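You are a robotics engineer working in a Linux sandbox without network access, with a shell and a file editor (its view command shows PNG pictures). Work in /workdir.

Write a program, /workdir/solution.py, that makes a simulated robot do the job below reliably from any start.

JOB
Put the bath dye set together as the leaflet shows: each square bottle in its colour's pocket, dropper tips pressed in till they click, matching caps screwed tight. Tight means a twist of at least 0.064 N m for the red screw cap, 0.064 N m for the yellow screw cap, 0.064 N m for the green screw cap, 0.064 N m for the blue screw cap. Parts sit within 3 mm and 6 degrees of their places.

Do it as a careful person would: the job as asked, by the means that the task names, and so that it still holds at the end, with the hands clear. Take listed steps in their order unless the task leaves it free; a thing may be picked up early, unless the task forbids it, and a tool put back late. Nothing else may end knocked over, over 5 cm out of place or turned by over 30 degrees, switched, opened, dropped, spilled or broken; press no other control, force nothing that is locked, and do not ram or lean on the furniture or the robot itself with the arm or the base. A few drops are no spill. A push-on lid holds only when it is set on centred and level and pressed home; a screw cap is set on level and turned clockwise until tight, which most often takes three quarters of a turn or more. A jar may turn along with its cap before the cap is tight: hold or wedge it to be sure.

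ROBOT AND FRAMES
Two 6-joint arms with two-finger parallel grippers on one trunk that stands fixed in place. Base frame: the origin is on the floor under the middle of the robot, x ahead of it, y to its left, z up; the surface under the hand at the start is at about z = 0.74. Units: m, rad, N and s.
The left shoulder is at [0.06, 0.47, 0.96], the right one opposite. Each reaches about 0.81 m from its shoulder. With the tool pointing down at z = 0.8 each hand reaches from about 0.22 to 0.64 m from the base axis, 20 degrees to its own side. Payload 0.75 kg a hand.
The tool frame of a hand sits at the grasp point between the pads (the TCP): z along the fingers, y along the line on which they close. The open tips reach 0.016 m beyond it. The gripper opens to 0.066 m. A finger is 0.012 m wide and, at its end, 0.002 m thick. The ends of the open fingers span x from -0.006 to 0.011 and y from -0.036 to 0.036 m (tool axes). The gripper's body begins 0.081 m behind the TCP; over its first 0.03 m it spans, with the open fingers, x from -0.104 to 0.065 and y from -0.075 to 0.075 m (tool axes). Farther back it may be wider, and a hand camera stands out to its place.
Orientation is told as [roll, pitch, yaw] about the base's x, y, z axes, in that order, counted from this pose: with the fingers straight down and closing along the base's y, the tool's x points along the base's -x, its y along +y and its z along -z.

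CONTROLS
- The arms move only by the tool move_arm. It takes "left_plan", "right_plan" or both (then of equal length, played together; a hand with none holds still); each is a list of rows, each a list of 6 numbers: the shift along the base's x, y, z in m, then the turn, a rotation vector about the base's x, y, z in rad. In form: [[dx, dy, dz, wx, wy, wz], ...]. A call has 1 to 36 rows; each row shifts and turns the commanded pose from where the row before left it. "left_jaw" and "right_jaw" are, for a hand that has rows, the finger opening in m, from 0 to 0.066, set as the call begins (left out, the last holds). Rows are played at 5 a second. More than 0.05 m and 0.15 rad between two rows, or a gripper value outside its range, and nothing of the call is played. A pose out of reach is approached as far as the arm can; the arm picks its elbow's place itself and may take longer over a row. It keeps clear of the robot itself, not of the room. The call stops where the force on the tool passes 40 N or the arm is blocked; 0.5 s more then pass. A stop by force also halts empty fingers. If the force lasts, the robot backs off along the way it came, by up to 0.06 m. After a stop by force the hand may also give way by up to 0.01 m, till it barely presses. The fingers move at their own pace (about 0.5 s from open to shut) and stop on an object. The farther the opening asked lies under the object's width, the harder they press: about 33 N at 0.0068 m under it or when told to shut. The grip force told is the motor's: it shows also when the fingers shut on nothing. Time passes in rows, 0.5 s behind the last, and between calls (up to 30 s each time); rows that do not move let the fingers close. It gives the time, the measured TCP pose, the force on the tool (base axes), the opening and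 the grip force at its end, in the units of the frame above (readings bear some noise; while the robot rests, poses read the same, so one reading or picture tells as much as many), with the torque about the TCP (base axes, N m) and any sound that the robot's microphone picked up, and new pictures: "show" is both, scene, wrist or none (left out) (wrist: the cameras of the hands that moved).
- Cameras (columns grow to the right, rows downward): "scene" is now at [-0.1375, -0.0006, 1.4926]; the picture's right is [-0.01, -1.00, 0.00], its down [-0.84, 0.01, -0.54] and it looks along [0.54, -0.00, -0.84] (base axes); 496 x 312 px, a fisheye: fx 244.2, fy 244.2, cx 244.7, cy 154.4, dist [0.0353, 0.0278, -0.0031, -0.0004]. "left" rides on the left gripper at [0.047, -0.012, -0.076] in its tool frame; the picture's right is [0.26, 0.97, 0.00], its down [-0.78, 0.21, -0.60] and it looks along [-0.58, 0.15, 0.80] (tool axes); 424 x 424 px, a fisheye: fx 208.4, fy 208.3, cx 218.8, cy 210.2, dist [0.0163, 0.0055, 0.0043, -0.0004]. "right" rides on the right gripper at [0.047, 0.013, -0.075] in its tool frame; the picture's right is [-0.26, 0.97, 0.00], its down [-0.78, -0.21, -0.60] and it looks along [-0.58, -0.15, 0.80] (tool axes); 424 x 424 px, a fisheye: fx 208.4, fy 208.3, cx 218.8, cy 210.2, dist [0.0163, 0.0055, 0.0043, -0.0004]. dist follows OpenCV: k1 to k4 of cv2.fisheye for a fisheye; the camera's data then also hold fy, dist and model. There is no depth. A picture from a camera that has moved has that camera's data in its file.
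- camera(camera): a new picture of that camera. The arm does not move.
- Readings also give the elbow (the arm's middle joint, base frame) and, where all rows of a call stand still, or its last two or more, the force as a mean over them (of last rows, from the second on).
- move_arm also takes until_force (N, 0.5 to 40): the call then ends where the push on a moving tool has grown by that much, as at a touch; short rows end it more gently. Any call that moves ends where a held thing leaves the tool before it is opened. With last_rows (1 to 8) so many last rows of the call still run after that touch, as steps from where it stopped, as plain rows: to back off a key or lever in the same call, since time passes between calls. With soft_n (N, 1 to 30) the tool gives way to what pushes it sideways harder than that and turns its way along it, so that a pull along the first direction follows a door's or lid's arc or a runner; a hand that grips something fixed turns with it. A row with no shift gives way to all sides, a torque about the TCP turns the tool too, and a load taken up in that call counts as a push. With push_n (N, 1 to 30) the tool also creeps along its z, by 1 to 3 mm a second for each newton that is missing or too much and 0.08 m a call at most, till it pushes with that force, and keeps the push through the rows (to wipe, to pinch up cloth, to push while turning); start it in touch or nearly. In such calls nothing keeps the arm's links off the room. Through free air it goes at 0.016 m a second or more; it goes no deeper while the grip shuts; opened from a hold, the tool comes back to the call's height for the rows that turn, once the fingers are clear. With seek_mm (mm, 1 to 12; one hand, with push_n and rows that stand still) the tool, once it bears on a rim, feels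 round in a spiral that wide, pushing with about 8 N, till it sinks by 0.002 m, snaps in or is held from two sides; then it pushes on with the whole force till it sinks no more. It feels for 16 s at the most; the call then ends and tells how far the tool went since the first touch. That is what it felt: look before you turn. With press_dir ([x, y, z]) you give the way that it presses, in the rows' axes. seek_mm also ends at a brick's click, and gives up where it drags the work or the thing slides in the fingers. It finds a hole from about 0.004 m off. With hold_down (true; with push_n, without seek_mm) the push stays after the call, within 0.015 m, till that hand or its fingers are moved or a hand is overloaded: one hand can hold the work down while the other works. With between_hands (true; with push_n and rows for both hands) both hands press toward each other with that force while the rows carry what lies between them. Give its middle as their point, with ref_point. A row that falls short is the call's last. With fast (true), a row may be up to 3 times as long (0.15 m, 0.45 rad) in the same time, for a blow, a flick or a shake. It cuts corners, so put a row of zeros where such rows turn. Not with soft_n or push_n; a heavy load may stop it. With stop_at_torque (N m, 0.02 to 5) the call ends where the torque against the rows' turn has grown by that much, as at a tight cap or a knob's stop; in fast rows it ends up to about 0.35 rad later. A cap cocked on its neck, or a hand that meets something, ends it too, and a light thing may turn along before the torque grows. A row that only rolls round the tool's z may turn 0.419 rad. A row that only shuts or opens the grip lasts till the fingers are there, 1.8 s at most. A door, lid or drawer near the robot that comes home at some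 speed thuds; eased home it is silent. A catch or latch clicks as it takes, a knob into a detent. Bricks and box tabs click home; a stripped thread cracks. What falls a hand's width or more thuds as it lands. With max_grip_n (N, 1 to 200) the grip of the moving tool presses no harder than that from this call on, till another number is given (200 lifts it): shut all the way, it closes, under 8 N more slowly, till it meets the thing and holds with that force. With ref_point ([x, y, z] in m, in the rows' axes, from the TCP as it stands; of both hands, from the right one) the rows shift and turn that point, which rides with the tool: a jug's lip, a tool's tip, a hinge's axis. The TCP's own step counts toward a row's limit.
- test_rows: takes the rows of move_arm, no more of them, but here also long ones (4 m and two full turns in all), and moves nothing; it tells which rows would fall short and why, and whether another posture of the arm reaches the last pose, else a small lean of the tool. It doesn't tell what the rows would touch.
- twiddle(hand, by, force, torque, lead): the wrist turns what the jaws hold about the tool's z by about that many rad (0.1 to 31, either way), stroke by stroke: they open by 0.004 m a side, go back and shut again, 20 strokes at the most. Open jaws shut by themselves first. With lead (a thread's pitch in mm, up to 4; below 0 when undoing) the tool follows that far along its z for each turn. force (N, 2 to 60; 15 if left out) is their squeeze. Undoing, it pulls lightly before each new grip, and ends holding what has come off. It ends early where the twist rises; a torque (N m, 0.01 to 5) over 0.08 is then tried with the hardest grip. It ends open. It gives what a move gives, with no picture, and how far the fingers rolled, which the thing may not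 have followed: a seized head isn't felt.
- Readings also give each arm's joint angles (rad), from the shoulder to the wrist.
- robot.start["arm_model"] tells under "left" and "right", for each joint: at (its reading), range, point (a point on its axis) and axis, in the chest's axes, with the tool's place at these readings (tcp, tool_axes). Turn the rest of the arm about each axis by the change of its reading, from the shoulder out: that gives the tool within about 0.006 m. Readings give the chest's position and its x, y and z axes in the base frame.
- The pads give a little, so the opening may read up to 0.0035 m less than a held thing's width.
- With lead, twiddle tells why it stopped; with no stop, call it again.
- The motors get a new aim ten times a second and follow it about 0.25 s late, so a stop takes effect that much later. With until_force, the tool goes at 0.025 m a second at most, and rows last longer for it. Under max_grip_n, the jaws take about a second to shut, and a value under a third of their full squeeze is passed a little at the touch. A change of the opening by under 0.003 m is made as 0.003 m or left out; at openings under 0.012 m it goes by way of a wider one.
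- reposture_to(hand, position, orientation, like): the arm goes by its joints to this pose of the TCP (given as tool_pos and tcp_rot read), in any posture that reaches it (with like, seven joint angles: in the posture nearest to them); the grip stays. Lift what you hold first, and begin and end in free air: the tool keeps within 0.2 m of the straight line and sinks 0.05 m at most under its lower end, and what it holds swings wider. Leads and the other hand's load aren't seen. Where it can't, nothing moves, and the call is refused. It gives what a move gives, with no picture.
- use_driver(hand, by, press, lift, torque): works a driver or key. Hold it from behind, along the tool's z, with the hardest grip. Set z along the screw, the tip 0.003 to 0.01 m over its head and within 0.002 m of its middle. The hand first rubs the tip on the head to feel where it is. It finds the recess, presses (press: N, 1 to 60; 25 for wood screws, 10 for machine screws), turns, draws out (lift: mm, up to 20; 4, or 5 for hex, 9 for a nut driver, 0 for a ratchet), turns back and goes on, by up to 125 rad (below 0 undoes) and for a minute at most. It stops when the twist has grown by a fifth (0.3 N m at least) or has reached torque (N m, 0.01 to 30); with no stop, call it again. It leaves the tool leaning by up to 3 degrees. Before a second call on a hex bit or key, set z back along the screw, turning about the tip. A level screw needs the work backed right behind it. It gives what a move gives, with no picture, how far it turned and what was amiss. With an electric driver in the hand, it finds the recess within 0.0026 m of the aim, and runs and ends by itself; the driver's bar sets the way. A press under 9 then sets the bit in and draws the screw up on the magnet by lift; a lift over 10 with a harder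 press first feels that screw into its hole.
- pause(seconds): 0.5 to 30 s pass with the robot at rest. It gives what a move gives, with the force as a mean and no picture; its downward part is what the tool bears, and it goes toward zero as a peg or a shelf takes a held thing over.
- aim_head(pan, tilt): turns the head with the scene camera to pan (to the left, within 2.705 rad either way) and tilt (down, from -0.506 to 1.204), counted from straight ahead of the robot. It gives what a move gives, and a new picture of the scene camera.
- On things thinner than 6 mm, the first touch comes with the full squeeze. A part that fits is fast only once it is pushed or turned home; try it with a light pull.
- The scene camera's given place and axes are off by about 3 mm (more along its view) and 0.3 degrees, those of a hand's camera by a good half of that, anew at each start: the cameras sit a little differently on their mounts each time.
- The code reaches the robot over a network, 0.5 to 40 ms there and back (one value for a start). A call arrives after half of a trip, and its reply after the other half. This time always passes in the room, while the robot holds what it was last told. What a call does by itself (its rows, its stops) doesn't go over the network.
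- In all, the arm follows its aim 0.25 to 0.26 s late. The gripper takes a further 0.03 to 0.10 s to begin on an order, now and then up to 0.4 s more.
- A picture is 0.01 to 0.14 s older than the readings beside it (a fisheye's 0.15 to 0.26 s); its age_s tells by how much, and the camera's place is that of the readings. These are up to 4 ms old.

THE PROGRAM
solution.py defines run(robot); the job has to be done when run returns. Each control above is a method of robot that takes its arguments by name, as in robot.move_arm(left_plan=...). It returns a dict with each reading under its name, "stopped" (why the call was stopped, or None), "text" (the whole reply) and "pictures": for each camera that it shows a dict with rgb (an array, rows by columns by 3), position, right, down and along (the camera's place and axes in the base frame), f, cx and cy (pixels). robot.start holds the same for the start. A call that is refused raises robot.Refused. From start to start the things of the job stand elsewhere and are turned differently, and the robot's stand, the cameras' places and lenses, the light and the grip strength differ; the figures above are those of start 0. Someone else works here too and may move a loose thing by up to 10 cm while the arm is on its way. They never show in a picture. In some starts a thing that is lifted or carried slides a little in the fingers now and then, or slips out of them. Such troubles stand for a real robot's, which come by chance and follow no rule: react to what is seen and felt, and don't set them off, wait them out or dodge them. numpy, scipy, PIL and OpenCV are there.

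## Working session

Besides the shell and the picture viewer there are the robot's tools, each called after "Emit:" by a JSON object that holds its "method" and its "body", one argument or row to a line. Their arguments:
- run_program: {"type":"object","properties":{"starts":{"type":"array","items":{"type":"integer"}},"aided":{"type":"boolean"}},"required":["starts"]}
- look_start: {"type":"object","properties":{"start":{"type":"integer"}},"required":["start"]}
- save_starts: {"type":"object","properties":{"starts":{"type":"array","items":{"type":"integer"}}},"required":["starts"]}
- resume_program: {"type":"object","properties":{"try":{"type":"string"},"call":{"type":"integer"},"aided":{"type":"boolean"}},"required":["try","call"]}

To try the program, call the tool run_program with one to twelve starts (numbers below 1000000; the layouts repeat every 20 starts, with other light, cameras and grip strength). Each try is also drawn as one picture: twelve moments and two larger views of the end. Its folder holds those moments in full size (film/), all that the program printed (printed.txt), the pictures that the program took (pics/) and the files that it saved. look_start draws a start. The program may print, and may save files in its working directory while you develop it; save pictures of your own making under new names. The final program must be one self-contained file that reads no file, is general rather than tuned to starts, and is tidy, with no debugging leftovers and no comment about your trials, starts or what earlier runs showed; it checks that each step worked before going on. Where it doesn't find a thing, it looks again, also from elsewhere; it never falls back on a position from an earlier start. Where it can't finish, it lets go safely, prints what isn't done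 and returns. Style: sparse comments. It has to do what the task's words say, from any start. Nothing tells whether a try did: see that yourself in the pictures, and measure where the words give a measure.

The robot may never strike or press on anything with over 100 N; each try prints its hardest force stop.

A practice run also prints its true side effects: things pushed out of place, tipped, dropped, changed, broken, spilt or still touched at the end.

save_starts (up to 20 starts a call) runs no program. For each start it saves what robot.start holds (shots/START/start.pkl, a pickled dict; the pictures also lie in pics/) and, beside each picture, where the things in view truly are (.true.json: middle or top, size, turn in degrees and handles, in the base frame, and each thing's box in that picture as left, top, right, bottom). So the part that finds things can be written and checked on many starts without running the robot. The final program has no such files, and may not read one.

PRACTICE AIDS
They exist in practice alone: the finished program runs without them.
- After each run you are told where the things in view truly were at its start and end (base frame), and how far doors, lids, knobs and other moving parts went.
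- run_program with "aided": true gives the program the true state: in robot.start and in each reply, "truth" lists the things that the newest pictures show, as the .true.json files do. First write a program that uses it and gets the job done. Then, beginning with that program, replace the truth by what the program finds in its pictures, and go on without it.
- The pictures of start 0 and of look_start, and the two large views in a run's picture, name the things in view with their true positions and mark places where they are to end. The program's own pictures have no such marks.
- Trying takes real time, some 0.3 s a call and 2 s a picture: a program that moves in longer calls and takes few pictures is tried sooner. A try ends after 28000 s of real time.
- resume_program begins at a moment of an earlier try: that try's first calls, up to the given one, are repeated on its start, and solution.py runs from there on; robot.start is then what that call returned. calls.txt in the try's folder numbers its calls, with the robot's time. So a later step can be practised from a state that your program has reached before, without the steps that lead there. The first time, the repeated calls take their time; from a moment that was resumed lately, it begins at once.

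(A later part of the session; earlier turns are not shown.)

```bash
cd /workdir; sed -n 290,318p src/g_job.py; cat src/d_arm.py
```

```text
        self.make_way(arm)
        yaw = self.facing(arm, part, arm.held)
        self.travel(arm, arm.drawn_in(over(part.clear + 0.018)))
        self.sight_socket(arm, 0.012)
        arm.move(over(part.clear + 0.008), step=0.008)
        for nudge in NUDGES:
            arm.settle(over(part.entry + 0.009, nudge), 0.0015)
            self.sight_socket(arm, 0.003)
            arm.settle(over(part.entry + 0.008, nudge), 0.002, 2)
            left = arm.lower(over(part.seat - 0.005, nudge), 6.0 if isinstance(part, Bottle) else 3.5) - 0.005
            arm.check_hold()
            if left < 0.0065 and (not isinstance(part, Tip) or self.press(arm)):
                self.fitted.append(part)
                if isinstance(part, Cap):
                    arm.load, part.turned = None, 0.0
                    return self.tighten(arm, part, arm.held)
                self.let_go(arm, part.opening - 0.005)
                return arm.move(arm.drawn_in(arm.pose.raised(0.04)), step=0.012)
        raise Setback(f"the {part.name} does not go in")

    def press(self, arm):
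        """Pushes straight down, harder and harder, till the tip clicks."""
        for force in range(8, 30, 3):
            if "snap" in arm.heard or "click" in arm.heard:
                return True
            arm.bear([arm.pose], force)
        return "snap" in arm.heard or "click" in arm.heard



JOINTS = [0, 1, 3, 4, 5, 6]
FINE = [1, 3, 4, 5]
STIFFNESS = np.array([100.0, 320.0, 300.0, 20.0, 85.0, 12.0])
STRAIGHTEST, STRAIGHTEST_WRIST = 0.42, 0.3
OPEN = 0.066
STILL = [0.0] * 6


class Setback(Exception):
    """A step did not go as planned; it may be tried again."""


class Unfinished(Exception):
    """The job can't be carried on."""


def hand(point, yaw=0.0):
    """The tool at point with its fingers straight down."""
    return Pose(point, yawed(yaw) @ DOWNWARD)


def plumb(pose):
    """The tool in the same place with its fingers turned straight down."""
    return pose.moved((0, 0, 0), unit(np.cross(UP, pose.R[:, 2])) * tilt_of(pose.R @ DOWNWARD))


class Chain:
    """Kinematics of one arm, from the robot's arm model."""

    def __init__(self, model, chest):
        self.rest = np.array(model["at"])[JOINTS]
        self.limits = np.array(model["range"])[JOINTS]
        self.points = chest(np.array(model["point"])[JOINTS])
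        self.axes = unit(np.array(model["axis"])[JOINTS] @ chest.R.T)
        self.tool = chest @ Pose(model["tcp"], squared_up(np.array(model["tool_axes"]).T))
        self.shoulder = self.points[1]

    def solve(self, q):
        link, axes, points = Pose((0, 0, 0)), [], []
        for axis, point, angle in zip(self.axes, self.points, q - self.rest):
            axes.append(link.R @ axis)
            points.append(link(point))
            R = turn(axis * angle)
            link = link @ Pose(point - R @ point, R)
        tool = link @ self.tool
        return tool, np.vstack([np.cross(axes, tool.p - np.array(points)).T, np.array(axes).T])

    def forward(self, q):
        return self.solve(q)[0]

    def inverse(self, pose, q):
        q = np.array(q, float)
        for _ in range(25):
            tool, J = self.solve(q)
            miss = tool.to(pose)
            if np.abs(miss).max() < 1e-6:
                break
            step = np.linalg.solve(J.T @ J + 1e-7 * np.eye(6), J.T @ miss)
            q += step * min(1.0, 0.25 / np.abs(step).max())
            q[2] = max(q[2], 0.26)
        return q


class Arm:
    """One arm, commanded in true poses: it allows for the joints' offsets and for their friction.

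    A moving joint rests at aim + sag - play * direction; sag and play are learnt from each free move.
    """

    def __init__(self, robot, side):
        self.robot, self.side = robot, side
        self.sign = 1 if side == "left" else -1
        start = robot.start
        chest = Pose(start["chest position"], squared_up(np.array(start["chest axes"]).T))
        self.chain = Chain(start["arm_model"][side], chest)
        self.offsets, self.matched = np.zeros(6), False
        self.slack = np.column_stack([[0, 0.023, 0.007, 0, -0.001, 0], [0.003, 0.018, 0.007, 0.0035, 0.004, 0.003]])
        self.slack_cov = np.array([np.diag([(0.4 * play) ** 2, (0.25 * play) ** 2]) for play in self.slack[:, 1]])
        self.heard = ""
        self.take(start)
        self.aim, self.aim_q, self.in_step = self.read_pose, self.q.copy(), False
        self.mount = self.read_pose.inv() @ View(start["pictures"][side]).cam
        self.load = self.held = self.width = None

    def take(self, reply):
        self.reply = reply
        R = Rotation.from_euler("xyz", reply[self.side + "_tcp_rot"]).as_matrix() @ DOWNWARD
        self.read_pose = Pose(reply[self.side + "_tool_pos"], R)
        self.q = self.chain.inverse(self.read_pose, np.array(reply[self.side + "_joint angles"])[JOINTS])
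        self.gap = reply[self.side + "_finger_gap"]
        self.push, self.twist = reply[self.side + "_force"][2], reply[self.side + "_moment"][2]
        self.heard += reply.get("text", "").partition("heard:")[2].partition("\n")[0]

    @property
    def pose(self):
        return self.chain.forward(self.q + self.offsets)

    @property
    def windup(self):
        """The clockwise twist that the wrist exerts, by how far it trails its aim: steadier than the reading, but with an offset."""
        return STIFFNESS[5] * self.sign * (self.q[5] - self.aim_q[5])

    def empty(self):
        return self.gap < 0.002

    def grips(self):
        return self.width - 0.0035 < self.gap < self.width + 0.0015

    def check_hold(self):
        """Makes sure of the load. One that has slid on to its narrower part is reckoned with there from now on."""
        if self.empty():
            raise Setback(f"the {self.load.name} has slipped out")
        if not self.grips():
            slide = max(0.002, self.load.waist - self.held.inv()(FINGER_END * UP)[2])
            self.held, self.width = self.held @ Pose(-slide * UP), self.gap + 0.001
            raise Setback(f"the {self.load.name} has slid in the fingers")

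    def joints_for(self, pose, near):
        return self.chain.inverse(pose, near + self.offsets) - self.offsets

    def posture(self, pose):
        """The joint angles for pose, or None where it is out of reach."""
        x, y, _ = pose.p - self.chain.shoulder
        q = np.array([-self.sign * np.arctan2(y, x), 0.5, 1.3, 0.0, 1.35, 0.0])
        q[5] = -self.sign * turn_of(self.chain.forward(q).R.T @ pose.R)[2]
        q = self.joints_for(pose, q)
        q[5] = wrap(q[5])
        low, high = self.chain.limits.T
        fits = q[2] > STRAIGHTEST and q[4] > STRAIGHTEST_WRIST and (q > low + 0.08).all() and (q < high - 0.08).all()
        return q if fits and norm(self.chain.forward(q + self.offsets).to(pose)) < 1e-4 else None

    def askew(self, pose):
        """Whether the forearm has to roll far for pose: on a straight way there the wrist could come to lock."""
        q = self.posture(pose)
        return q is None or abs(q[3]) > 0.7

    def outward(self, point):
        return unit((point - self.chain.shoulder) * [1, 1, 0])

    def distance(self, point):
        return norm((point - self.chain.shoulder)[:2])

    def drawn_in(self, pose):
        """The pose, brought toward the shoulder as far as is needed to reach it."""
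        for back in np.arange(0, 0.1, 0.004):
            if self.posture(pose.moved(-back * self.outward(pose.p))) is not None:
                return pose.moved(-back * self.outward(pose.p))
        return pose

    def admits(self, goal):
        """Whether the robot's own body leaves room for the tool at goal, and a little lower."""
        aims, q = [self.aim], self.q
        for pose in self.route([goal.raised(0.1), goal.raised(-0.006)], 0.05)[::-1][::2][::-1]:
            q = self.joints_for(pose, q)
            aims.append(self.chain.forward(q))
        rows = [a.to(b).tolist() for a, b in zip(aims, aims[1:])]
        return "body" not in self.robot.test_rows(**{self.side + "_plan": rows})["text"]

    def learn(self, before, direction):
        travel = np.abs(self.q - before).max()
        for j in range(6):
            self.slack_cov[j, 0, 0] += 0.001 ** 2 + (0.03 * travel) ** 2
            if direction[j]:
                h = np.array([1.0, -direction[j]])
                spread = self.slack_cov[j] @ h
                gain = spread / (h @ spread + 0.0015 ** 2 + (0.03 * travel) ** 2)
                self.slack[j] += gain * (self.q[j] - self.aim_q[j] - h @ self.slack[j])
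                self.slack_cov[j] -= np.outer(gain, spread)

    def send(self, aims, jaw=None, still=0, **options):
        """Plays the joint aims as rows, split where they are too long for one."""
        rows = []
        for q in aims:
            aim = self.chain.forward(q)
            step = self.aim.to(aim)
            count = int(max(norm(step[:3]) / 0.048, norm(step[3:]) / 0.145)) + 1
            rows += [(step / count).tolist()] * count
            self.aim, self.aim_q = aim, q
        rows = (rows + [STILL] * still) or [STILL]
        if jaw is not None:
            options[self.side + "_jaw"] = float(np.clip(jaw, 0, OPEN))
        for i in range(0, len(rows), 36):
            self.take(self.robot.move_arm(**{self.side + "_plan": rows[i:i + 36]}, **options))
            if self.reply["stopped"] or "out of reach" in self.reply["text"]:
                self.aim, self.aim_q, self.in_step = self.read_pose, self.q.copy(), False
                raise Setback(f"the {self.side} arm was stopped: {self.reply['stopped'] or 'it cannot get there'}")

    def reposture(self, pose):
        """Goes to pose by the joints, after which the commanded pose is known exactly."""
        q = self.posture(pose)
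        aim = self.chain.forward(q)
        angles = Rotation.from_matrix(aim.R @ DOWNWARD).as_euler("xyz")
        self.take(self.robot.reposture_to(hand=self.side, position=aim.p.tolist(), orientation=angles.tolist(),
                                          like=np.insert(q, 2, 0).tolist()))
        self.aim, self.aim_q, self.in_step = aim, q, True

    def follow(self, poses, **options):
        """Goes through the poses in free air."""
        sag, play = self.slack.T
        q, aim, aims, direction = self.q, self.aim_q, [], np.zeros(6)
        for pose in poses:
            goal = self.joints_for(pose, q)
            moving = np.abs(goal - q) > 0.0006
            direction = np.where(moving, np.sign(goal - q), direction)
            taut = np.where(moving, q - sag + play * direction, aim)
            if not aims and np.abs(taut - aim).max() > 0.01 and np.abs(goal - q).max() > 0.01:
                aims.append(taut)
            aim = np.where(moving, goal - sag + play * direction, aim)
            q = np.where(moving, goal, q)
            aims.append(aim)
        before = self.q
        self.send(aims, **options)
        self.learn(before, direction)

    def bear(self, poses, push=0.0, **options):
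        """Goes through the poses in touch with something: yielding to it, or pushing down with that many newtons."""
        q, aims, lead = self.q, [], np.sign(push) * self.slack[:, 1] * np.eye(6)[1] - self.slack[:, 0]
        for pose in poses:
            q = self.joints_for(pose, q)
            aims.append(q + lead - push * self.chain.solve(q)[1][2] / STIFFNESS)
        self.send(aims, **options)

    def route(self, goals, step=0.03):
        """Poses along straight lines through the goals; the wrist rolls the way that its range allows."""
        poses, here, start = [], self.pose, self.q
        for goal in goals:
            end = self.posture(goal)
            way = here.to(goal)
            long_way = end is not None and abs(end[5] - start[5]) > 1.5
            count = int(max(norm(way[:3]) / step, (abs(end[5] - start[5]) if long_way else norm(way[3:])) / 0.13)) + 1
            for t in np.arange(1, count + 1) / count:
                pose = here.moved(way[:3] * t, way[3:] * t)
                poses.append(Pose(pose.p, self.chain.forward(start + t * (end - start) + self.offsets).R) if long_way else pose)
            here, start = goal, start if end is None else end
        return poses

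    def move(self, *goals, step=0.03, **options):
        self.follow(self.route(goals, step), **options)

    def settle(self, goal, within=0.0006, tries=6):
        for _ in range(tries):
            miss = self.pose.to(goal)
            if norm(miss[:2]) < within and abs(miss[2]) < 2 * within and norm(miss[3:]) < 0.012:
                return
            self.move(goal, step=0.006)

    def drag(self, goal):
        """Goes to goal against a steady resistance, aiming beyond it by what the joints give way."""
        lead, slack = np.zeros(3), self.slack.copy()
        for attempt in range(6):
            miss = (goal.p - self.pose.p) * [1, 1, 0]
            if norm(miss) < 0.002:
                return
            lead += 0.8 * miss * min(1.0, 0.008 / norm(miss)) * (attempt > 0)
            self.move(goal.moved(lead), step=0.005)
            self.slack = slack.copy()

    def lower(self, goal, force):
        """Sinks toward goal till it is there or bears on something with that force; gives the height that is left.

        The shoulder does the sinking, while the wrist, which has little friction, keeps the lowest point on its line.
        """
        foot, (sag, play) = self.held(self.load.bottom * UP) if self.load else PAD * UP, self.slack.T
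        aim, free, left = self.q - sag, 2.0, np.inf
        shoulder = max(self.aim_q[1], aim[1] + play[1])
        for step in [0.001] + [0.003] * 20:
            tool, J = self.chain.solve(self.q + self.offsets)
            miss = goal(foot) - tool(foot)
            sunk, left = left + miss[2], -miss[2]
            if left < 0.001 or (sunk < 1 and self.push > free + force + (8.0 if sunk > 0.0015 else 0.0)):
                break
            if 0.002 < sunk < 1:
                free = min(self.push, 5.0)
            rates = np.vstack([J[:3] + np.cross(J[3:].T, tool.R @ foot).T, J[5]])[:, FINE]
            change = np.zeros(6)
            change[FINE] = np.linalg.solve(rates, [*miss[:2], -min(left, step), tool.to(goal)[5]])
            shoulder += change[1]
            wrist = self.q + change - sag + play * np.clip(change / 0.001, -1, 1)
            self.send([np.r_[aim[0], shoulder, aim[2], wrist[3:]]])
        return left

    def relax(self):
        """Eases the push off the tool and leaves it where it is."""
        self.send(np.linspace(self.aim_q, self.q - self.slack[:, 0], 4)[1:])

    def shut(self, force=200):
        self.send([], jaw=0, still=4 if force > 50 else 7, max_grip_n=force)

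    def open(self, width):
        self.send([], jaw=width, still=2)

    def look(self):
        self.take(self.robot.pause(seconds=0.5))
        view = View(self.robot.camera(camera=self.side)["pictures"][self.side])
        view.q, view.gap, view.tool = self.q, self.gap, self.pose
        view.cam = view.tool @ self.mount
        view.free = past_fingers(view)
        return view

    def fit_mount(self, views):
        """Refines the camera's place on the gripper from the open fingers, which stay dark in all the views."""
        view = View({**self.robot.start["pictures"][self.side], "rgb": np.max([v.rgb for v in views], 0)})
        view.cam, edges = self.mount, finger_edges(views[0].gap)
        shifts = box(*[(-0.007, 0.007)] * 3, 0.0008)
        start = Pose(shifts[np.argmax(agreement(view, edges, Pose((0, 0, 0)), shifts))])
        fit = fit_edges(view, lambda _: edges, Pose((0, 0, 0)), information([0.003] * 3 + [0.002] * 3), (3, 2, 2), start=start)
        if fit.share > 0.6:
            self.mount = fit.pose.inv() @ self.mount

    def calibrate(self, sightings, stand):
        """The joint offsets that make all sightings of the level stand agree, its pose then, and the misfit."""
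        spread = np.array([0.015, 0.015, 0.015, 0.06, 0.06, 0.06, 0.004, 0.004, 0.001, 0.012])
        whiten = [np.linalg.cholesky(loosened(info, [3e-4] * 3 + [4e-3] * 3)).T for _, _, info in sightings]

        def miss(x):
            place = stand.moved(x[6:9], x[9] * UP).inv()
            gaps = [place @ self.chain.forward(q + x[:6]) @ self.mount @ seen for q, seen, _ in sightings]
            return np.concatenate([x / spread] + [w @ np.r_[d.p, turn_of(d.R)] for w, d in zip(whiten, gaps)])

        x = np.zeros(10)
        for _ in range(4):
            r = miss(x)
            J = np.column_stack([(miss(x + 1e-6 * e) - r) / 1e-6 for e in np.eye(10)])
            x -= np.linalg.lstsq(J, r, rcond=None)[0]
        return x[:6], stand.moved(x[6:9], x[9] * UP), float(np.abs(miss(x)).max())
```

```bash
cd /workdir; cat src/c_types.py; cat tools/k77.py; cat tools/k30.py; cat tools/xdev.py tools/m1.py tools/m3.py tools/drop.py; cat tools/mk.sh tools/mkr.sh tools/sm.sh tools/lg.sh
```

```text
HEADINGS = np.radians(np.arange(-180, 180, 7.5))


class Part:
    """A loose part, upright along its frame's z.

    grips: where its frame lies along the tool's x and z, and its width there. clear, entry and seat: how high its
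    frame is over the stand's top when it passes over what is there, when it begins to go in, and when it is home.
    rests: the tilts at which it lies when it has fallen over. side_grip: the point to take it by then, and its width there.
    """
    yaws = (0.0,)

    def __init__(self, colour):
        self.colour, self.pocket = colour, COLOURS.index(colour)
        self.name = f"{colour} {self.sort}"
        self.pose, self.last_seen, self.blanks = None, None, []

    def edges(self, eye):
        return self.solid.outline(eye)

    def side_edges(self, eye):
        return self.edges(eye)

    def side_patches(self, eye):
        return self.patches(eye)

    def looks(self, pose):
        """Its coloured patches and its edges at that pose, each as a function of the eye."""
        return (self.side_patches, self.side_edges) if tilt_of(pose.R) > 1 else (self.patches, self.edges)

    @cached_property
    def hull(self):
        return self.solid.hull()

    @property
    def middle(self):
        return (self.bottom + self.top) / 2 * UP

    @property
    def tilt(self):
        return min((0.0, *self.rests), key=lambda tilt: abs(tilt - tilt_of(self.pose.R)))

    def resting(self, spot, yaw=0.0, tilt=0.0):
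        """Its pose when it rests with its middle over the spot, its top tilted toward yaw."""
        R = yawed(yaw) @ turn([0, tilt, 0])
        lowest = (self.hull @ R[2]).min() + 0.001 * np.sin(tilt)
        return Pose(spot - np.r_[R[:2] @ self.middle, lowest], R)

    @property
    def spot(self):
        return self.pose.p - self.resting(np.zeros(3), yaw_of(self.pose.R), self.tilt).p

    @property
    def side_berth(self):
        return self.side_grip[1] + 0.014

    @property
    def berth(self):
        """How wide the fingers open to pass by it as it rests."""
        return self.side_berth if self.tilt else self.opening

    def side_holds(self, slants):
        """How it lies in the tool's frame when taken from its side, for fingers at these angles to its axis."""
        pads = [Pose(self.side_grip[0], turn([0, -slant, 0]) @ yawed(side) @ DOWNWARD) for slant in slants for side in (0, np.pi)]
        return [(pad @ Pose((-0.0034, 0, -PAD))).inv() for pad in pads]

    def lose(self):
        self.blanks.append(self.pose)
        self.pose, self.last_seen = None, self.pose.p

    def in_stand(self):
        """Points round what shows of the part when it is home, in the stand's frame."""
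        return np.maximum(pocket_centre(self.pocket) + self.seat * UP + self.hull, (-1, -1, 0))


class Bottle(Part):
    sort, sure = "bottle", 0.52
    dyed, pale = 0.5, 40
    solid = Turned([(0, 61), (12.75, 61), (12.75, 63), (9.75, 63), (9.75, 76), (0, 76)])
    yaws = np.radians(np.arange(0, 90, 10))
    bottom, waist, top, radius = 0.0, 0.064, 0.076, 0.02
    grips, opening = [(0.0034, 0.0585, 0.034)], 0.052
    clear, entry, seat = 0.008, 0.0, -0.024
    rests, side_grip = (1.57,), ((-0.008, 0, 0.046), 0.034)

    def edges(self, eye):
        dye = np.array(LABEL_RGB[self.pocket], float)
        square = rectangle((0, 0, 0.0535), (0.0308, 0.0308), -unit(dye - dye.mean()), 2, 0.001)
        outline, mouth = self.solid.outline(eye), [self.solid.ring(eye, radius, 76) for radius in (6.5, 9.75)]
        return outline[outline.point[:, 2] < 0.0759] + joined(mouth) + square[~self.solid.hides(square.point, eye)]

    def patches(self, eye):
        dye = circle(0.0142, 0.0535, 0, count=16).point
        return {"white": circle(0.0081, 0.076, 0, count=8).point, self.colour: dye[~self.solid.hides(dye, eye)]}

    def side_edges(self, eye):
        outline = self.solid.outline(eye)
        dye = [((x, y, 0.004), (x, y, 0.051), (x, y, 0)) for x, y in itertools.product((-0.0154, 0.0154), repeat=2)
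               if (eye[0] / x > 1) != (eye[1] / y > 1)]
        dye += [((-0.0154, -0.013, z), (-0.0154, 0.013, z), (0, 0, z - 0.03)) for z in (0.0016, 0.0535)]
        return outline[outline.point[:, 2] > 0.066] + joined([line(a, b, unit(np.array(out)), 0, 2, 0.002) for a, b, out in dye])

    def side_patches(self, eye):
        return {"white": self.solid.inside((70, 74)), self.colour: box((-0.0154, -0.0154), (-0.01, 0.01), (0.007, 0.026), 0.015)}

    @cached_property
    def hull(self):
        return np.vstack([self.solid.hull(), box((-0.018, 0.018), (-0.018, 0.018), (0, 0.061), 0.04)])


class Tip(Part):
    sort, sure = "dropper tip", 0.58
    dyed, pale = 0.0, 200
    solid = Turned([(0, -8.5), (5, -8.5), (6.1, -6), (6.1, 0), (9.6, 0), (9.6, 1.5), (6.2, 1.5), (6.2, 11.5), (1.8, 22.6), (0, 22.6)])
    bottom, waist, top, radius = -0.0085, 0.014, 0.0226, 0.01
    grips, opening = [(0.0034, 0.0213, 0.0122)], 0.032
    clear, entry, seat = 0.063, 0.063, 0.0548
    rests, side_grip = (1.08, 1.89), ((-0.002, 0, 0.0118), 0.0122)

    def __init__(self, colour):
        super().__init__(colour)
        self.name = f"dropper tip of the {colour} bottle"

    def edges(self, eye):
        outline = self.solid.outline(eye)
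        return outline[outline.point[:, 2] < 0.0225] + self.solid.ring(eye, 1.8, 22.6)

    def patches(self, eye):
        return {"white": self.solid.inside((0.6, 6, 14)), "dim": self.solid.ring(eye, 13, 0, spacing=0.005).point}

    def side_patches(self, eye):
        return {"white": np.outer((-0.005, 0.002, 0.009, 0.016), UP), "dim": box((0, 0), (-0.013, 0.013), (-0.007, 0.02), 0.03)}


class Cap(Part):
    sort, sure = "cap", 0.45
    dyed, pale = 0.7, 0
    solid = Turned([(0, 0), (13.9, 0), (13.9, 18.5), (10.4, 22), (10.0, 39.5), (8.7, 41), (0, 41)])
    bottom, waist, top, radius = 0.0, 0.022, 0.041, 0.014
    grips, opening = [(0.001, 0.027, 0.0278), (0.001, 0.044, 0.0235)], 0.044
    clear, entry, seat, tight = 0.077, 0.057, 0.0445, 0.0385
    rests, side_grip = (1.66,), ((0, 0, 0.015), 0.0278)
    regrip, width, turned = Pose((0.001, 0, 0.025), DOWNWARD), 0.0278, 0.0

    def patches(self, eye):
        return {self.colour: self.solid.inside((5, 15, 28, 38))}


def rate(view, thing, pose, shifts):
    """How well the picture shows the thing at pose, for each of the shifts: 0 to 1."""
    eye, score = pose.inv()(view.cam.p), np.ones(len(shifts))
    patches, edges = thing.looks(pose)
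    for colour, points in patches(eye).items():
        likely = score > 0
        pixels = view.project(pose(points) + shifts[likely, None])
        free = view.read(pixels, view.free)
        score[likely] *= ramp((view.read(pixels, view.likeness[colour]) * free).sum(1) / (free.sum(1) + 1), 0.1, 0.6)
        score[score <= 0.2] = 0
        if not score.any():
            return score
    score[score > 0] *= agreement(view, edges(eye)[::2], pose, shifts[score > 0])
    return score


def scan(view, part, centre, half, tilt=0.0):
    """The places on the level about centre where the part seems to rest at that tilt: (score, pose), best first."""
    found, tile = [], min(half, 0.02)
    for middle in level_grid(centre, (half - tile, half - tile), 2 * tile).reshape(-1, 3):
        sight = middle + (part.top - part.bottom) * np.cos(tilt) * UP - view.cam.p
        if sight @ view.cam.R[:, 2] < 0.4 * norm(sight) or -sight[2] < 0.5 * norm(sight):
            continue
        shifts = level_grid((0, 0, 0), (tile, tile), (2.0 if tilt else 1.3) * norm(sight) / view.f[0]).reshape(-1, 3)
        for yaw in HEADINGS if tilt else part.yaws:
            pose = part.resting(middle, yaw, tilt)
            score = rate(view, part, pose, shifts)
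            if score.max() > 0.3:
                found.append((float(score.max()), pose.moved(shifts[np.argmax(score)])))
    kept = []
    for score, pose in sorted(found, key=lambda item: -item[0]):
        if all(norm(pose.p - other.p) > 0.025 for _, other in kept):
            kept.append((score, pose))
    return kept


def fit_part(view, part, start, prior=None, known=None):
    """Refines the pose of a part that rests on a level surface, from start; prior and known are what earlier pictures told."""
    if prior is None:
        prior, axes = start, np.kron(np.eye(2), start.R)
        known = axes.T @ information([0.004, 0.004, 0.003, 0.01, 0.01, 0.1]) @ axes
    return fit_edges(view, part.looks(start)[1], prior, known, (4, 3, 3, 2, 2), floor=3, start=start)


def scan_fallen(view, part, centre, half):
    """The good fits of the part on its side about centre, best first."""
    fits = [fit_part(view, part, pose) for tilt in part.rests for score, pose in scan(view, part, centre, half, tilt)[:6] if score > 0.4]
    rated = [(fit.share + rate(view, part, fit.pose, np.zeros((1, 3)))[0], fit) for fit in fits if fit.share > 0.4]
    return [fit for score, fit in sorted(rated, key=lambda item: -item[0]) if score > 1.25]
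exec(open('/workdir/tools/k30.py').read())
V,_=load_views('042_start7'); j=snap('042_start7',90); print(j.leaflet.pose.p,np.degrees(yaw_of(j.leaflet.pose.R)))
for i,v in enumerate(V[:42]):
    if v.tool is None: continue
    T=[t for t in v.truth if 'leaflet' in t['name']]
    print(i,v.call,v.tag,v.side,v.tool.p*1e3,v.tool.R[:,2],'clr %.3f'%j.leaflet.clearance(v.tool(gripper_points(0.066))),T and (T[0]['centre'],T[0]['yaw']))
exec(open('/workdir/tools/dev.py').read())
import io
def snap(run,call):
    memo={}
    def re(o):
        if id(o) in memo: return memo[id(o)]
        if isinstance(o,dict) and '__cls' in o:
            c=globals()[o['__cls']]; x=c.__new__(c); memo[id(o)]=x; x.__dict__.update({k:re(v) for k,v in o.items() if k!='__cls'}); return x
        if isinstance(o,dict): return {k:re(v) for k,v in o.items()}
        if isinstance(o,list): return [re(v) for v in o]
        return o
    S=pickle.load(open(f'/workdir/runs/{run}/snap_{call}.pkl','rb'))
    class R: start={**start(int(run.split('start')[1])%20),**S['start']}
    S=re(S); j=Job(R); j.__dict__.update(S['job'])
    for a,d,l in zip(j.arms,S['arms'],S['loads']):
        a.__dict__.update(d); a.load=None if l is None else j.parts[l]
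    for p in j.parts: p.__dict__.setdefault('blanks',[])
    return j
def roomimg(j,marks=(),sc=3):
    grid,room=j.table_room()
    rgb=j.scene.sample(grid); free=j.scene.sample(grid,j.scene.free)
    a=rgb*(0.5+0.5*free[...,None]); b=a.copy(); b[room<0.006]=b[room<0.006]*0.4+np.array([0,90,120]); 
    out=[]
    for im in (a,b):
        im=cv2.resize(np.clip(im,0,255).astype(np.uint8),None,fx=sc,fy=sc,interpolation=cv2.INTER_NEAREST)
        for pts,col in marks:
            for q in ((pts-grid[0,0])[:,:2]/RASTER+0.5)*sc: cv2.circle(im,(int(q[0]),int(q[1])),1,col,-1)
        out.append(np.ascontiguousarray(im.transpose(1,0,2)[::-1,::-1]))
    return out
def outl(st): return st(rectangle((0,0,TABLE-STAND_TOP),(0.26,0.084),0,trim=0).point)


# ---- development hooks
import sys, pickle, time as _time
np.set_printoptions(suppress=True,linewidth=220,precision=2)
VIEWS=[]
def flush(upto):
    for i in range(upto):
        if VIEWS[i] is None: continue
        tag,v=VIEWS[i]; VIEWS[i]=None
        d={k:x for k,x in v.__dict__.items() if k not in ('free','smooth','grain','likeness')}; d['rgb']=v.rgb.astype(np.uint8)
        for k in list(d):
            if isinstance(d[k],Pose): d[k]=('pose',d[k].p,d[k].R)
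        with open('views.seq','ab') as f: pickle.dump((tag,d),f)
def keep(v,tag=''):
    flush(len(VIEWS)); VIEWS.append((tag,v)); return v
def dump(extra=None):
    import resource
    flush(len(VIEWS)); log('max rss MB',resource.getrusage(resource.RUSAGE_SELF).ru_maxrss//1024,'cpu',_time.process_time())
class Spy:
    def __init__(s,robot): s._r=robot; s.start=robot.start; s.Refused=robot.Refused; s.truth=robot.start.get('truth'); s.n=0; s.t=0; s.pics=0
    def __getattr__(s,name):
        f=getattr(s._r,name)
        def call(**k):
            r=f(**k); s.n+=1; s.t=r.get('time_s',s.t)
            if r.get('pictures'): s.pics+=1; s.truth=r.get('truth')
            ex=[ln for ln in r.get('text','').split('\n') if any(w in ln for w in ('heard','reach','stopped','short'))]
            if name=='test_rows' and 'body' not in r['text'] and 'would fall short' in r['text']: print(f'[{s.n}] test_rows says',r['text'][:300].replace('\n',' | '))
            if ex and name!='test_rows': print(f'[{s.n} {s.t:.1f}]',name,'TEXT',*ex)
            return r
        return call
SPY=None
def log(*a): print(f'[{SPY.n} {SPY.t:.1f}]',*a)
def P3(P): return f'{P.p*1e3} yaw {np.degrees(yaw_of(P.R)):.1f}'+(f' tilt {np.degrees(tilt_of(P.R)):.0f}' if 0.3<tilt_of(P.R)<2.8 else '')
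import inspect
def caller(k=2): return inspect.stack(0)[k].function
_look=Arm.look
def look(self):
    v=_look(self); v.truth=SPY.truth; v.side=self.side; v.call=SPY.n; v.load=self.load and self.load.name; v.held=self.held
    keep(v,caller()); return v
Arm.look=look
_fit=fit_edges
def fit_edges(view,model,prior,known,*a,**k):
    f=_fit(view,model,prior,known,*a,**k); d=prior.to(f.pose)
    log(f'   v{len(VIEWS)-1} fit {caller()} {f.hits}/{f.seen} at {f.pose.p*1e3} moved {d[:3]*1e3} {np.degrees(d[3:])}')
    view.__dict__.setdefault('fits',[]).append((getattr(getattr(model,'__self__',None),'name','stand' if caller()!='fit_mount' else 'mount'),f.pose.p,f.pose.R,prior.p,prior.R))
    return f
_match=match_stand
def match_stand(view,*a,**k):
    r=_match(view,*a,**k); log('   match',round(r[0],2),r[1] and P3(r[1]))
    if view.tool is None: view.truth=SPY.truth; keep(view,'scene')
    return r
_cal=Arm.calibrate
def cal(self,s,st):
    r=_cal(self,s,st); log(self.side,'offsets',np.degrees(r[0]),'stand',P3(r[1]),'misfit %.1f'%r[2]); return r
Arm.calibrate=cal
def st(a,goal=None):
    s=f"{a.side} p {a.pose.p*1e3}"
    if goal is not None: m=goal.to(a.pose); s+=f" err {m[:3]*1e3} {np.degrees(m[3:])}"
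    return s+f" F {a.reply[a.side+'_force']} Mz {a.twist} gap {a.gap*1e3:.1f} g {a.reply[a.side+'_grasp_force']}"
def wrapm(cls,name,after=None,before=None):
    f=getattr(cls,name)
    def g(self,*a,**k):
        if before: before(self,*a,**k)
        r=f(self,*a,**k)
        if after: after(self,r,*a,**k)
        return r
    g.__name__=name; setattr(cls,name,g)
def truths(*names):
    return '; '.join(f"{t['name']} {t['centre']} y{t['yaw']:.0f} t{t['tilt']}" for t in (SPY.truth or []) if any(n in t['name'] for n in names))
def tname(part): return {'bottle':part.colour+' stock','cap':part.colour+' screw'}.get(part.sort,'dropper')
JOB=None
def snapshot(tag):
    import copy
    S={'arms':[{k:v for k,v in a.__dict__.items() if k not in('robot','reply','load')} for a in JOB.arms],'loads':[a.load and JOB.parts.index(a.load) for a in JOB.arms],
       'job':{k:v for k,v in JOB.__dict__.items() if k not in('robot','arms','righting')},'start':START0}
    import io
    class Pk(pickle.Pickler):
        def reducer_override(s,o):
            if isinstance(o,(Pose,View,Chain,Part,Leaflet)): return (dict,(),None,None,iter([('__cls',type(o).__name__)]+[(k,v) for k,v in o.__dict__.items() if k not in('smooth','grain','likeness','truth','fits','hull')]))
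            return NotImplemented
    with open(f'snap_{SPY.n}.pkl','wb') as f: Pk(f).dump(S)
    log('SNAP',tag)
def unsnap(path,robot):
    memo={}
    def re(o):
        if id(o) in memo: return memo[id(o)]
        if isinstance(o,dict) and '__cls' in o:
            c=globals()[o['__cls']]; x=c.__new__(c); memo[id(o)]=x; x.__dict__.update({k:re(v) for k,v in o.items() if k!='__cls'}); return x
        if isinstance(o,dict): return {k:re(v) for k,v in o.items()}
        if isinstance(o,list): return [re(v) for v in o]
        return o
    S=pickle.load(open(path,'rb')); global START0; START0=S['start']; now=robot.start; robot.start={**now,**START0}
    S=re(S); job=Job(robot); job.__dict__.update(S['job'])
    for a,d,l in zip(job.arms,S['arms'],S['loads']):
        a.__dict__.update(d); a.load=None if l is None else job.parts[l]; a.take(now)
    for p in job.parts: p.__dict__.setdefault('blanks',[])
    return job
START0=None
wrapm(Arm,'settle',after=lambda a,r,g,*x,**k:log('   settled',st(a,g)))
wrapm(Arm,'lower',after=lambda a,r,g,*x,**k:log('   lowered left %.1f'%(r*1e3),st(a,g)))
wrapm(Arm,'shut',after=lambda a,r,*x,**k:log('   shut',st(a)))
wrapm(Arm,'open',after=lambda a,r,*x,**k:log('   open',st(a)))
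wrapm(Arm,'bear',after=lambda a,r,poses,push=0,**k:log('      bear',push,st(a,poses[-1]),'q5 %.2f lag %.1f strain %.3f'%(a.q[5],a.sign*1e3*(a.q[5]-a.aim_q[5]),(a.twist+a.windup)/2)))
wrapm(Arm,'admits',after=lambda a,r,g:r or log('   not admitted',P3(g)))
wrapm(Job,'advance',before=lambda j,p:snapshot(p.name))
for n_ in('place','put_down'): wrapm(Job,n_,before=lambda j,a,p,n_=n_:log('==',n_,a.side,p.name,p.pose and P3(p.pose)))
wrapm(Job,'put_down',after=lambda j,r,a,p:log('   put down',P3(p.pose)))
wrapm(Job,'choose_grip',after=lambda j,r,p:log('== pick',r[0].side,p.name,P3(p.pose),'grip',r[2].p*1e3,'z',r[2].R[:,2],'x',r[2].R[:,0],'q',r[0].posture(r[2]),'righting',[(a.side,len(h)) for a,h in j.righting.items()] if p.tilt else ''))
wrapm(Job,'resting_place',after=lambda j,r,a,p,h,*x:a.load and log('   resting place',r and (P3(r),a.posture(r@h.inv()))))
wrapm(Job,'slide_stand',before=lambda j,w:(j.stand_home and snapshot('return'),log('== slide',P3(j.stand),np.array(w)*1e3)),after=lambda j,r,w:log('   pulled',P3(j.stand),truths('stand','tray')))
wrapm(Arm,'drag',after=lambda a,r,g:log('   dragged',st(a,g)))
wrapm(Job,'screw',before=lambda j,a,c,h:log('== screw'))
wrapm(Job,'screw',after=lambda j,r,a,c,h:log('   screwed',c.turned))
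wrapm(Job,'sight_cap',after=lambda j,r,a,c,d:log('   cap height %.1f'%(r*1e3)))
wrapm(Job,'tighten',after=lambda j,r,a,c,h:log('   tightened',truths(tname(c))))
wrapm(Job,'sight',after=lambda j,r,a,p,*x:log('      in tool',a.pose.inv()(p.pose.p)*1e3,truths(tname(p)) if not x else ''))
wrapm(Job,'sight_load',after=lambda j,r,v,a:log('      held',a.held.p*1e3,np.degrees(turn_of(a.held.R@DOWNWARD)),'|',truths(tname(a.load)) if a.load.sort!='dropper tip' else [(t['centre'],t['tilt']) for t in SPY.truth or [] if 'dropper' in t['name'] and norm(np.array(t['centre'])-a.pose.p)<0.04]))
wrapm(Job,'note',after=lambda j,r,*x:log('   noted',[(p.name[:22],np.round(p.pose.p[:2]*1e3).tolist(),p.tilt) for p in j.parts if p.pose and p not in j.fitted]))
_rate=rate
def rate(view,part,pose,shifts):
    r=_rate(view,part,pose,shifts)
    if sys._getframe(1).f_code.co_name=='sight_cap': log('      cap rate %.2f'%r.max(),shifts[np.argmax(r)]*1e3)
    return r
_scan=scan
def scan(view,part,centre,half,tilt=0.0):
    r=_scan(view,part,centre,half,tilt); log('      scan',part.sort,part.colour,half,tilt,[(round(s,2),np.round(p.p[:2]*1e3).tolist()) for s,p in r[:6]]); return r
class Abort(BaseException): pass
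GUARD={'setbacks':7,'time':1900,'n':0,'t0':None}
def guard(j):
    GUARD['n']+=1
    if GUARD['n']>GUARD['setbacks']: raise Abort('too many setbacks')
wrapm(Job,'recover',before=guard)
_send=Arm.send
GOAL=[None]
def send(self,*a,**k):
    GUARD['t0']=GUARD['t0'] or SPY.t
    if SPY.t-GUARD['t0']>GUARD['time']: raise Abort('too long')
    r=_send(self,*a,**k)
    if GOAL[0] is not None:
        foot=self.held(self.load.bottom*UP) if self.load else PAD*UP; log('      step foot err',(self.pose(foot)-GOAL[0](foot))*1e3,np.degrees(GOAL[0].to(self.pose)[3:]),'F',self.reply[self.side+'_force'],'q-aim',(self.q-self.aim_q)*1e3)
    return r
Arm.send=send
_lower=Arm.lower
def lower(self,goal,force):
    GOAL[0]=goal; foot=self.held(self.load.bottom*UP) if self.load else PAD*UP; log('      start foot err',(self.pose(foot)-goal(foot))*1e3,'sag',self.slack[:,0]*1e3,'play',self.slack[:,1]*1e3)
    try: return _lower(self,goal,force)
    finally: GOAL[0]=None
Arm.lower=lower
wrapm(Job,'sight_socket',after=lambda j,r,a,d:log('      off centre',j.off_centre[a.load.pocket,:2]*1e3))
def begin(robot,snap=None):
    global SPY,JOB,START0
    SPY=robot=Spy(robot)
    if snap:
        import glob
        JOB=unsnap(glob.glob(f'/workdir/runs/{snap[0]}*/snap_{snap[1]}.pkl')[0],robot); SPY.n=snap[1]
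        for a in JOB.arms: a.matched=True
    else:
        START0={k:robot.start[k] for k in ('arm_model','chest position','chest axes','pictures')}
        JOB=Job(robot)
    return JOB
_run=run
def run(robot,snap=None):
    global Job
    job=begin(robot,snap); J=Job; Job=lambda r:job
    try: _run(robot)
    except Abort as e: log('ABORT',e)
    finally: dump(); log('END pictures',SPY.pics)
_run=run
def run(robot,snap=None):
    global Job
    job=begin(robot,snap); J=Job; Job=lambda r:job
    try: _run(robot)
    except Abort as e: log('ABORT',e)
    finally: dump(); log('END pictures',SPY.pics)
SEED=0
CHOOSE=lambda rng:[0,int(rng.integers(1,4))]
def _stop(j,p):
    if len(j.fitted)>=4: raise Abort('far enough')
wrapm(Job,'advance',before=_stop)
GUARD.update(setbacks=25,time=4500)
DROP={'rng':None}
_pick=Job.pick
def pick(j,part):
    if DROP['rng'] is None:
        rng=DROP['rng']=np.random.default_rng(int(abs(j.robot.start['left_tool_pos'][0])*1e4)+SEED)
        DROP['parts']=CHOOSE(rng)
    rng=DROP['rng']; arm=_pick(j,part); k=j.parts.index(part)
    if k in DROP['parts']:
        DROP['parts'].remove(k); a=rng.uniform(0,2*np.pi); axis=np.array([np.cos(a),np.sin(a),0])
        if isinstance(part,Bottle):
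            arm.move(arm.pose.raised(rng.uniform(0.05,0.09)))
            goal=arm.pose.moved((0,0,0),0.3*axis)
        else:
            sp=j.free_spots(j.arms); j.travel(arm,hand(sp[0]+0.075*UP))
            goal=next(g for g in (arm.pose.moved((0,0,-0.025),0.5*yawed(t)@axis) for t in np.arange(0,6.3,0.5)) if arm.posture(g) is not None and j.clearance(arm,[g],0.04)>0.005 and arm.admits(g))
        arm.move(goal); arm.open(0.05); log('== DROPPED',part.name); j.robot.pause(seconds=2)
        r=j.robot.camera(camera='scene'); log('   truth',truths(tname(part)))
        raise Setback('dropped on purpose')
    return arm
Job.pick=pick
GUARD.update(setbacks=25,time=4500)
DROP={'rng':None}
_pick=Job.pick
def pick(j,part):
    if DROP['rng'] is None:
        rng=DROP['rng']=np.random.default_rng(int(abs(j.robot.start['left_tool_pos'][0])*1e4)+SEED)
        DROP['parts']=CHOOSE(rng)
    rng=DROP['rng']; arm=_pick(j,part); k=j.parts.index(part)
    if k in DROP['parts']:
        DROP['parts'].remove(k); a=rng.uniform(0,2*np.pi); axis=np.array([np.cos(a),np.sin(a),0])
        if isinstance(part,Bottle):
            arm.move(arm.pose.raised(rng.uniform(0.05,0.09)))
            goal=arm.pose.moved((0,0,0),0.3*axis)
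        else:
            sp=j.free_spots(j.arms); j.travel(arm,hand(sp[0]+0.075*UP))
            goal=next(g for g in (arm.pose.moved((0,0,-0.025),0.5*yawed(t)@axis) for t in np.arange(0,6.3,0.5)) if arm.posture(g) is not None and j.clearance(arm,[g],0.04)>0.005 and arm.admits(g))
        arm.move(goal); arm.open(0.05); log('== DROPPED',part.name); j.robot.pause(seconds=2)
        r=j.robot.camera(camera='scene'); log('   truth',truths(tname(part)))
        raise Setback('dropped on purpose')
    return arm
Job.pick=pick
#!/bin/bash
cd /workdir; cat src/[a-y]_*.py tools/xdev.py $1 > solution.py; python3 -m py_compile solution.py
#!/bin/bash
# mkr.sh RUN CALL [FITTED] [EXTRA.py] : build for a resume; stop once FITTED parts are in
cd /workdir; sed "s/snap=None/snap=('$1',$2)/" tools/m1.py > tools/m2.py
if [ -n "$3" ]; then cat >> tools/m2.py <<EOT
def _stop(j,p):
    if len(j.fitted)>=$3 and not (isinstance(p,Cap) and p in j.fitted): raise Abort('far enough')
wrapm(Job,'advance',before=_stop)
EOT
fi
[ -n "$4" ] && cat $4 >> tools/m2.py
/workdir/tools/mk.sh tools/m2.py
#!/bin/bash
# sm.sh RUN : trouble summary
for d in /workdir/runs/$1_start*; do echo "== $(basename $d)"; grep -E "Trying|Stopped|While|TEXT|== slide|pulled|Not done|complete|ABORT|Error" $d/printed.txt | grep -v "heard: snap" | cut -c1-200; echo -n "   screwed: "; grep -E "screwed|cap height" $d/printed.txt | awk '{printf "%s ",$NF}'; echo; done
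#!/bin/bash
grep -v -E "step foot|start foot|not admitted|fit fit_part|settled|   open |fit sight_stand|      bear|match |fit find_stand" /workdir/runs/$1*/printed.txt | cut -c1-${2:-250}
```

```bash
cd /workdir; ls runs/042_start7/ | head -40; ls runs/042_start7/snap_* | tr '\n' ' '; sed -n 262,290p src/g_job.py
```

```text
calls.txt
film
film.png
pics
printed.txt
snap_262.pkl
snap_374.pkl
snap_39.pkl
snap_457.pkl
snap_544.pkl
snap_636.pkl
snap_68.pkl
snap_69.pkl
snap_735.pkl
snap_845.pkl
snap_88.pkl
snap_99.pkl
solution.py
views.seq
runs/042_start7/snap_262.pkl runs/042_start7/snap_374.pkl runs/042_start7/snap_39.pkl runs/042_start7/snap_457.pkl runs/042_start7/snap_544.pkl runs/042_start7/snap_636.pkl runs/042_start7/snap_68.pkl runs/042_start7/snap_69.pkl runs/042_start7/snap_735.pkl runs/042_start7/snap_845.pkl runs/042_start7/snap_88.pkl runs/042_start7/snap_99.pkl         self.travel(arm, (place @ arm.held.inv()).raised(0.035))
        view = arm.look()
        self.sight_load(view, arm)
        if bare_table(view, level_grid(part.spot, (0.016, 0.016), 0.002)).mean() < 0.8:
            self.survey_scene()
            raise Setback("something is in the way on the table")
        goal = place @ arm.held.inv()
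        arm.move(goal.raised(0.014), step=0.008)
        arm.lower(goal.raised(-0.008), 3.5)
        part.pose = Pose((*(arm.pose @ arm.held).p[:2], place.p[2]), place.R)
        self.let_go(arm, part.berth)
        arm.move(arm.pose.raised(0.04), step=0.012)

    def facing(self, arm, part, held):
        """The turn of the part in the stand that leaves the hand room, if it can be with the fingers in line with the row."""
        now = yaw_of(arm.pose.R @ DOWNWARD) - yaw_of(self.stand.R)
        yaws = np.arange(4) * np.pi / 2 if isinstance(part, Bottle) else np.arange(16) * np.pi / 8
        yaws = sorted(yaws, key=lambda yaw: abs(np.cos(yaw)) + 0.1 * abs(wrap(yaw - now)))
        choices = [[self.socket(part, height, yaw) @ held.inv() for height in (part.clear + 0.006, part.seat)] for yaw in yaws]
        choice = self.roomiest(arm, choices, part.opening - 0.006, self.socket(part, 0).p)
        if not choice:
            raise Unfinished(f"the place of the {part.name} can't be got at")
        return yaws[choices.index(choice)]

    def place(self, arm, part):
        """Takes the part in the hand to its pocket, or its bottle, and puts it home."""
        def over(height, nudge=(0, 0)):
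            return self.socket(part, height, yaw) @ Pose((*nudge, 0)) @ arm.held.inv()
```

```bash
cd /workdir; sed -i 's/,90)/,99)/' tools/k77.py; python3 tools/k77.py 2>&1 | cut -c1-220
```

```text
[0.31 0.12 0.74] 0.34212471471737804
1 8 calibrate left [360.  -17.5 926.9] [ 0.05 -0.08 -1.  ] clr 0.058 []
2 12 calibrate left [362.26 -16.68 893.52] [-0.01  0.   -1.  ] clr 0.064 []
3 16 calibrate left [350.26 -40.84 893.06] [ 0.04 -0.08 -1.  ] clr 0.078 []
4 20 calibrate left [364.09 -24.33 869.64] [ 0.01 -0.   -1.  ] clr 0.065 []
6 25 calibrate right [365.6 -32.1 924. ] [ 0. -0. -1.] clr 0.077 []
7 29 calibrate right [361.94 -47.71 894.54] [-0.   -0.01 -1.  ] clr 0.087 ([0.399, 0.329, 0.873], -89.0)
8 33 calibrate right [361.52  -9.95 894.89] [ 0.    0.01 -1.  ] clr 0.041 ([0.399, 0.329, 0.873], -89.0)
9 37 calibrate right [366.26 -31.14 869.35] [-0. -0. -1.] clr 0.074 []
11 43 search left [297.97 281.75 947.07] [-0.    0.01 -1.  ] clr 0.052 ([0.399, 0.329, 0.873], -89.0)
12 51 sight left [270.14 263.3  868.9 ] [-0.  0. -1.] clr 0.038 ([0.399, 0.329, 0.873], -89.0)
13 55 sight left [223.59 262.38 842.73] [-0.    0.01 -1.  ] clr 0.065 ([0.399, 0.329, 0.873], -89.0)
14 76 put_down left [258.74  49.71 857.1 ] [-0.01  0.   -1.  ] clr 0.077 []
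15 96 sight left [264.85  11.28 865.25] [ 0.  0. -1.] clr 0.078 []
16 104 search left [296.1   35.99 948.91] [-0.  0. -1.] clr 0.085 []
17 107 search left [300.17  57.98 946.21] [-0.  0. -1.] clr 0.067 []
18 111 search right [301.29 -77.71 942.36] [-0.01 -0.   -1.  ] clr 0.126 ([0.399, 0.329, 0.873], -89.0)
19 115 search left [400.3  104.09 940.59] [ 0.12 -0.15 -0.98] clr 0.011 ([0.399, 0.329, 0.873], -89.0)
20 118 search left [299.57 191.76 947.7 ] [-0.    0.01 -1.  ] clr 0.049 ([0.399, 0.329, 0.873], -89.0)
21 122 search right [421.94 -75.58 934.05] [-0.02 -0.01 -1.  ] clr 0.114 []
22 126 search left [382.13 241.32 941.39] [ 0.22 -0.18 -0.96] clr 0.016 ([0.399, 0.329, 0.873], -89.0)
23 130 search right [ 298.72 -211.37  942.8 ] [-0.02 -0.01 -1.  ] clr 0.249 ([0.399, 0.329, 0.873], -89.0)
24 133 search right [516.48 -99.93 942.94] [ 0.14  0.13 -0.98] clr 0.150 []
25 136 search right [ 423.02 -208.67  944.98] [-0. -0. -1.] clr 0.248 ([0.399, 0.329, 0.873], -89.0)
26 140 search left [302.59 324.71 947.31] [ 0.    0.01 -1.  ] clr 0.046 ([0.399, 0.329, 0.873], -89.0)
27 144 search left [541.55 200.57 945.82] [-0.01  0.   -1.  ] clr 0.004 ([0.504, 0.328, 0.873], -71.0)
28 147 search left [378.47 353.26 952.01] [ 0.29 -0.11 -0.95] clr 0.024 ([0.504, 0.328, 0.873], -71.0)
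29 151 search right [ 536.95 -208.48  942.04] [-0.01 -0.01 -1.  ] clr 0.247 []
30 155 search left [539.44 330.1  935.41] [-0.02 -0.   -1.  ] clr 0.003 ([0.541, 0.355, 0.873], -83.0)
31 159 search right [ 300.89 -343.96  946.63] [-0.   -0.01 -1.  ] clr 0.382 []
32 162 search right [ 421.86 -341.76  947.76] [-0.01 -0.   -1.  ] clr 0.381 []
33 166 search left [304.07 459.41 949.75] [-0. -0. -1.] clr 0.045 []
35 249 sight left [280.04 341.03 836.23] [-0.06 -0.1  -0.99] clr 0.029 ([0.542, 0.355, 0.873], -83.0)
36 254 sight left [282.28 339.37 807.2 ] [-0.07 -0.1  -0.99] clr 0.013 ([0.542, 0.355, 0.873], -83.0)
38 343 sight left [283.3  339.95 832.07] [ 0.06  0.12 -0.99] clr 0.028 ([0.542, 0.355, 0.873], -83.0)
39 346 sight left [286.3  341.81 809.86] [ 0.06  0.11 -0.99] clr 0.015 ([0.542, 0.355, 0.873], -83.0)
40 361 put_down left [268.78 100.2  807.57] [ 0.06 -0.11 -0.99] clr 0.029 []
```

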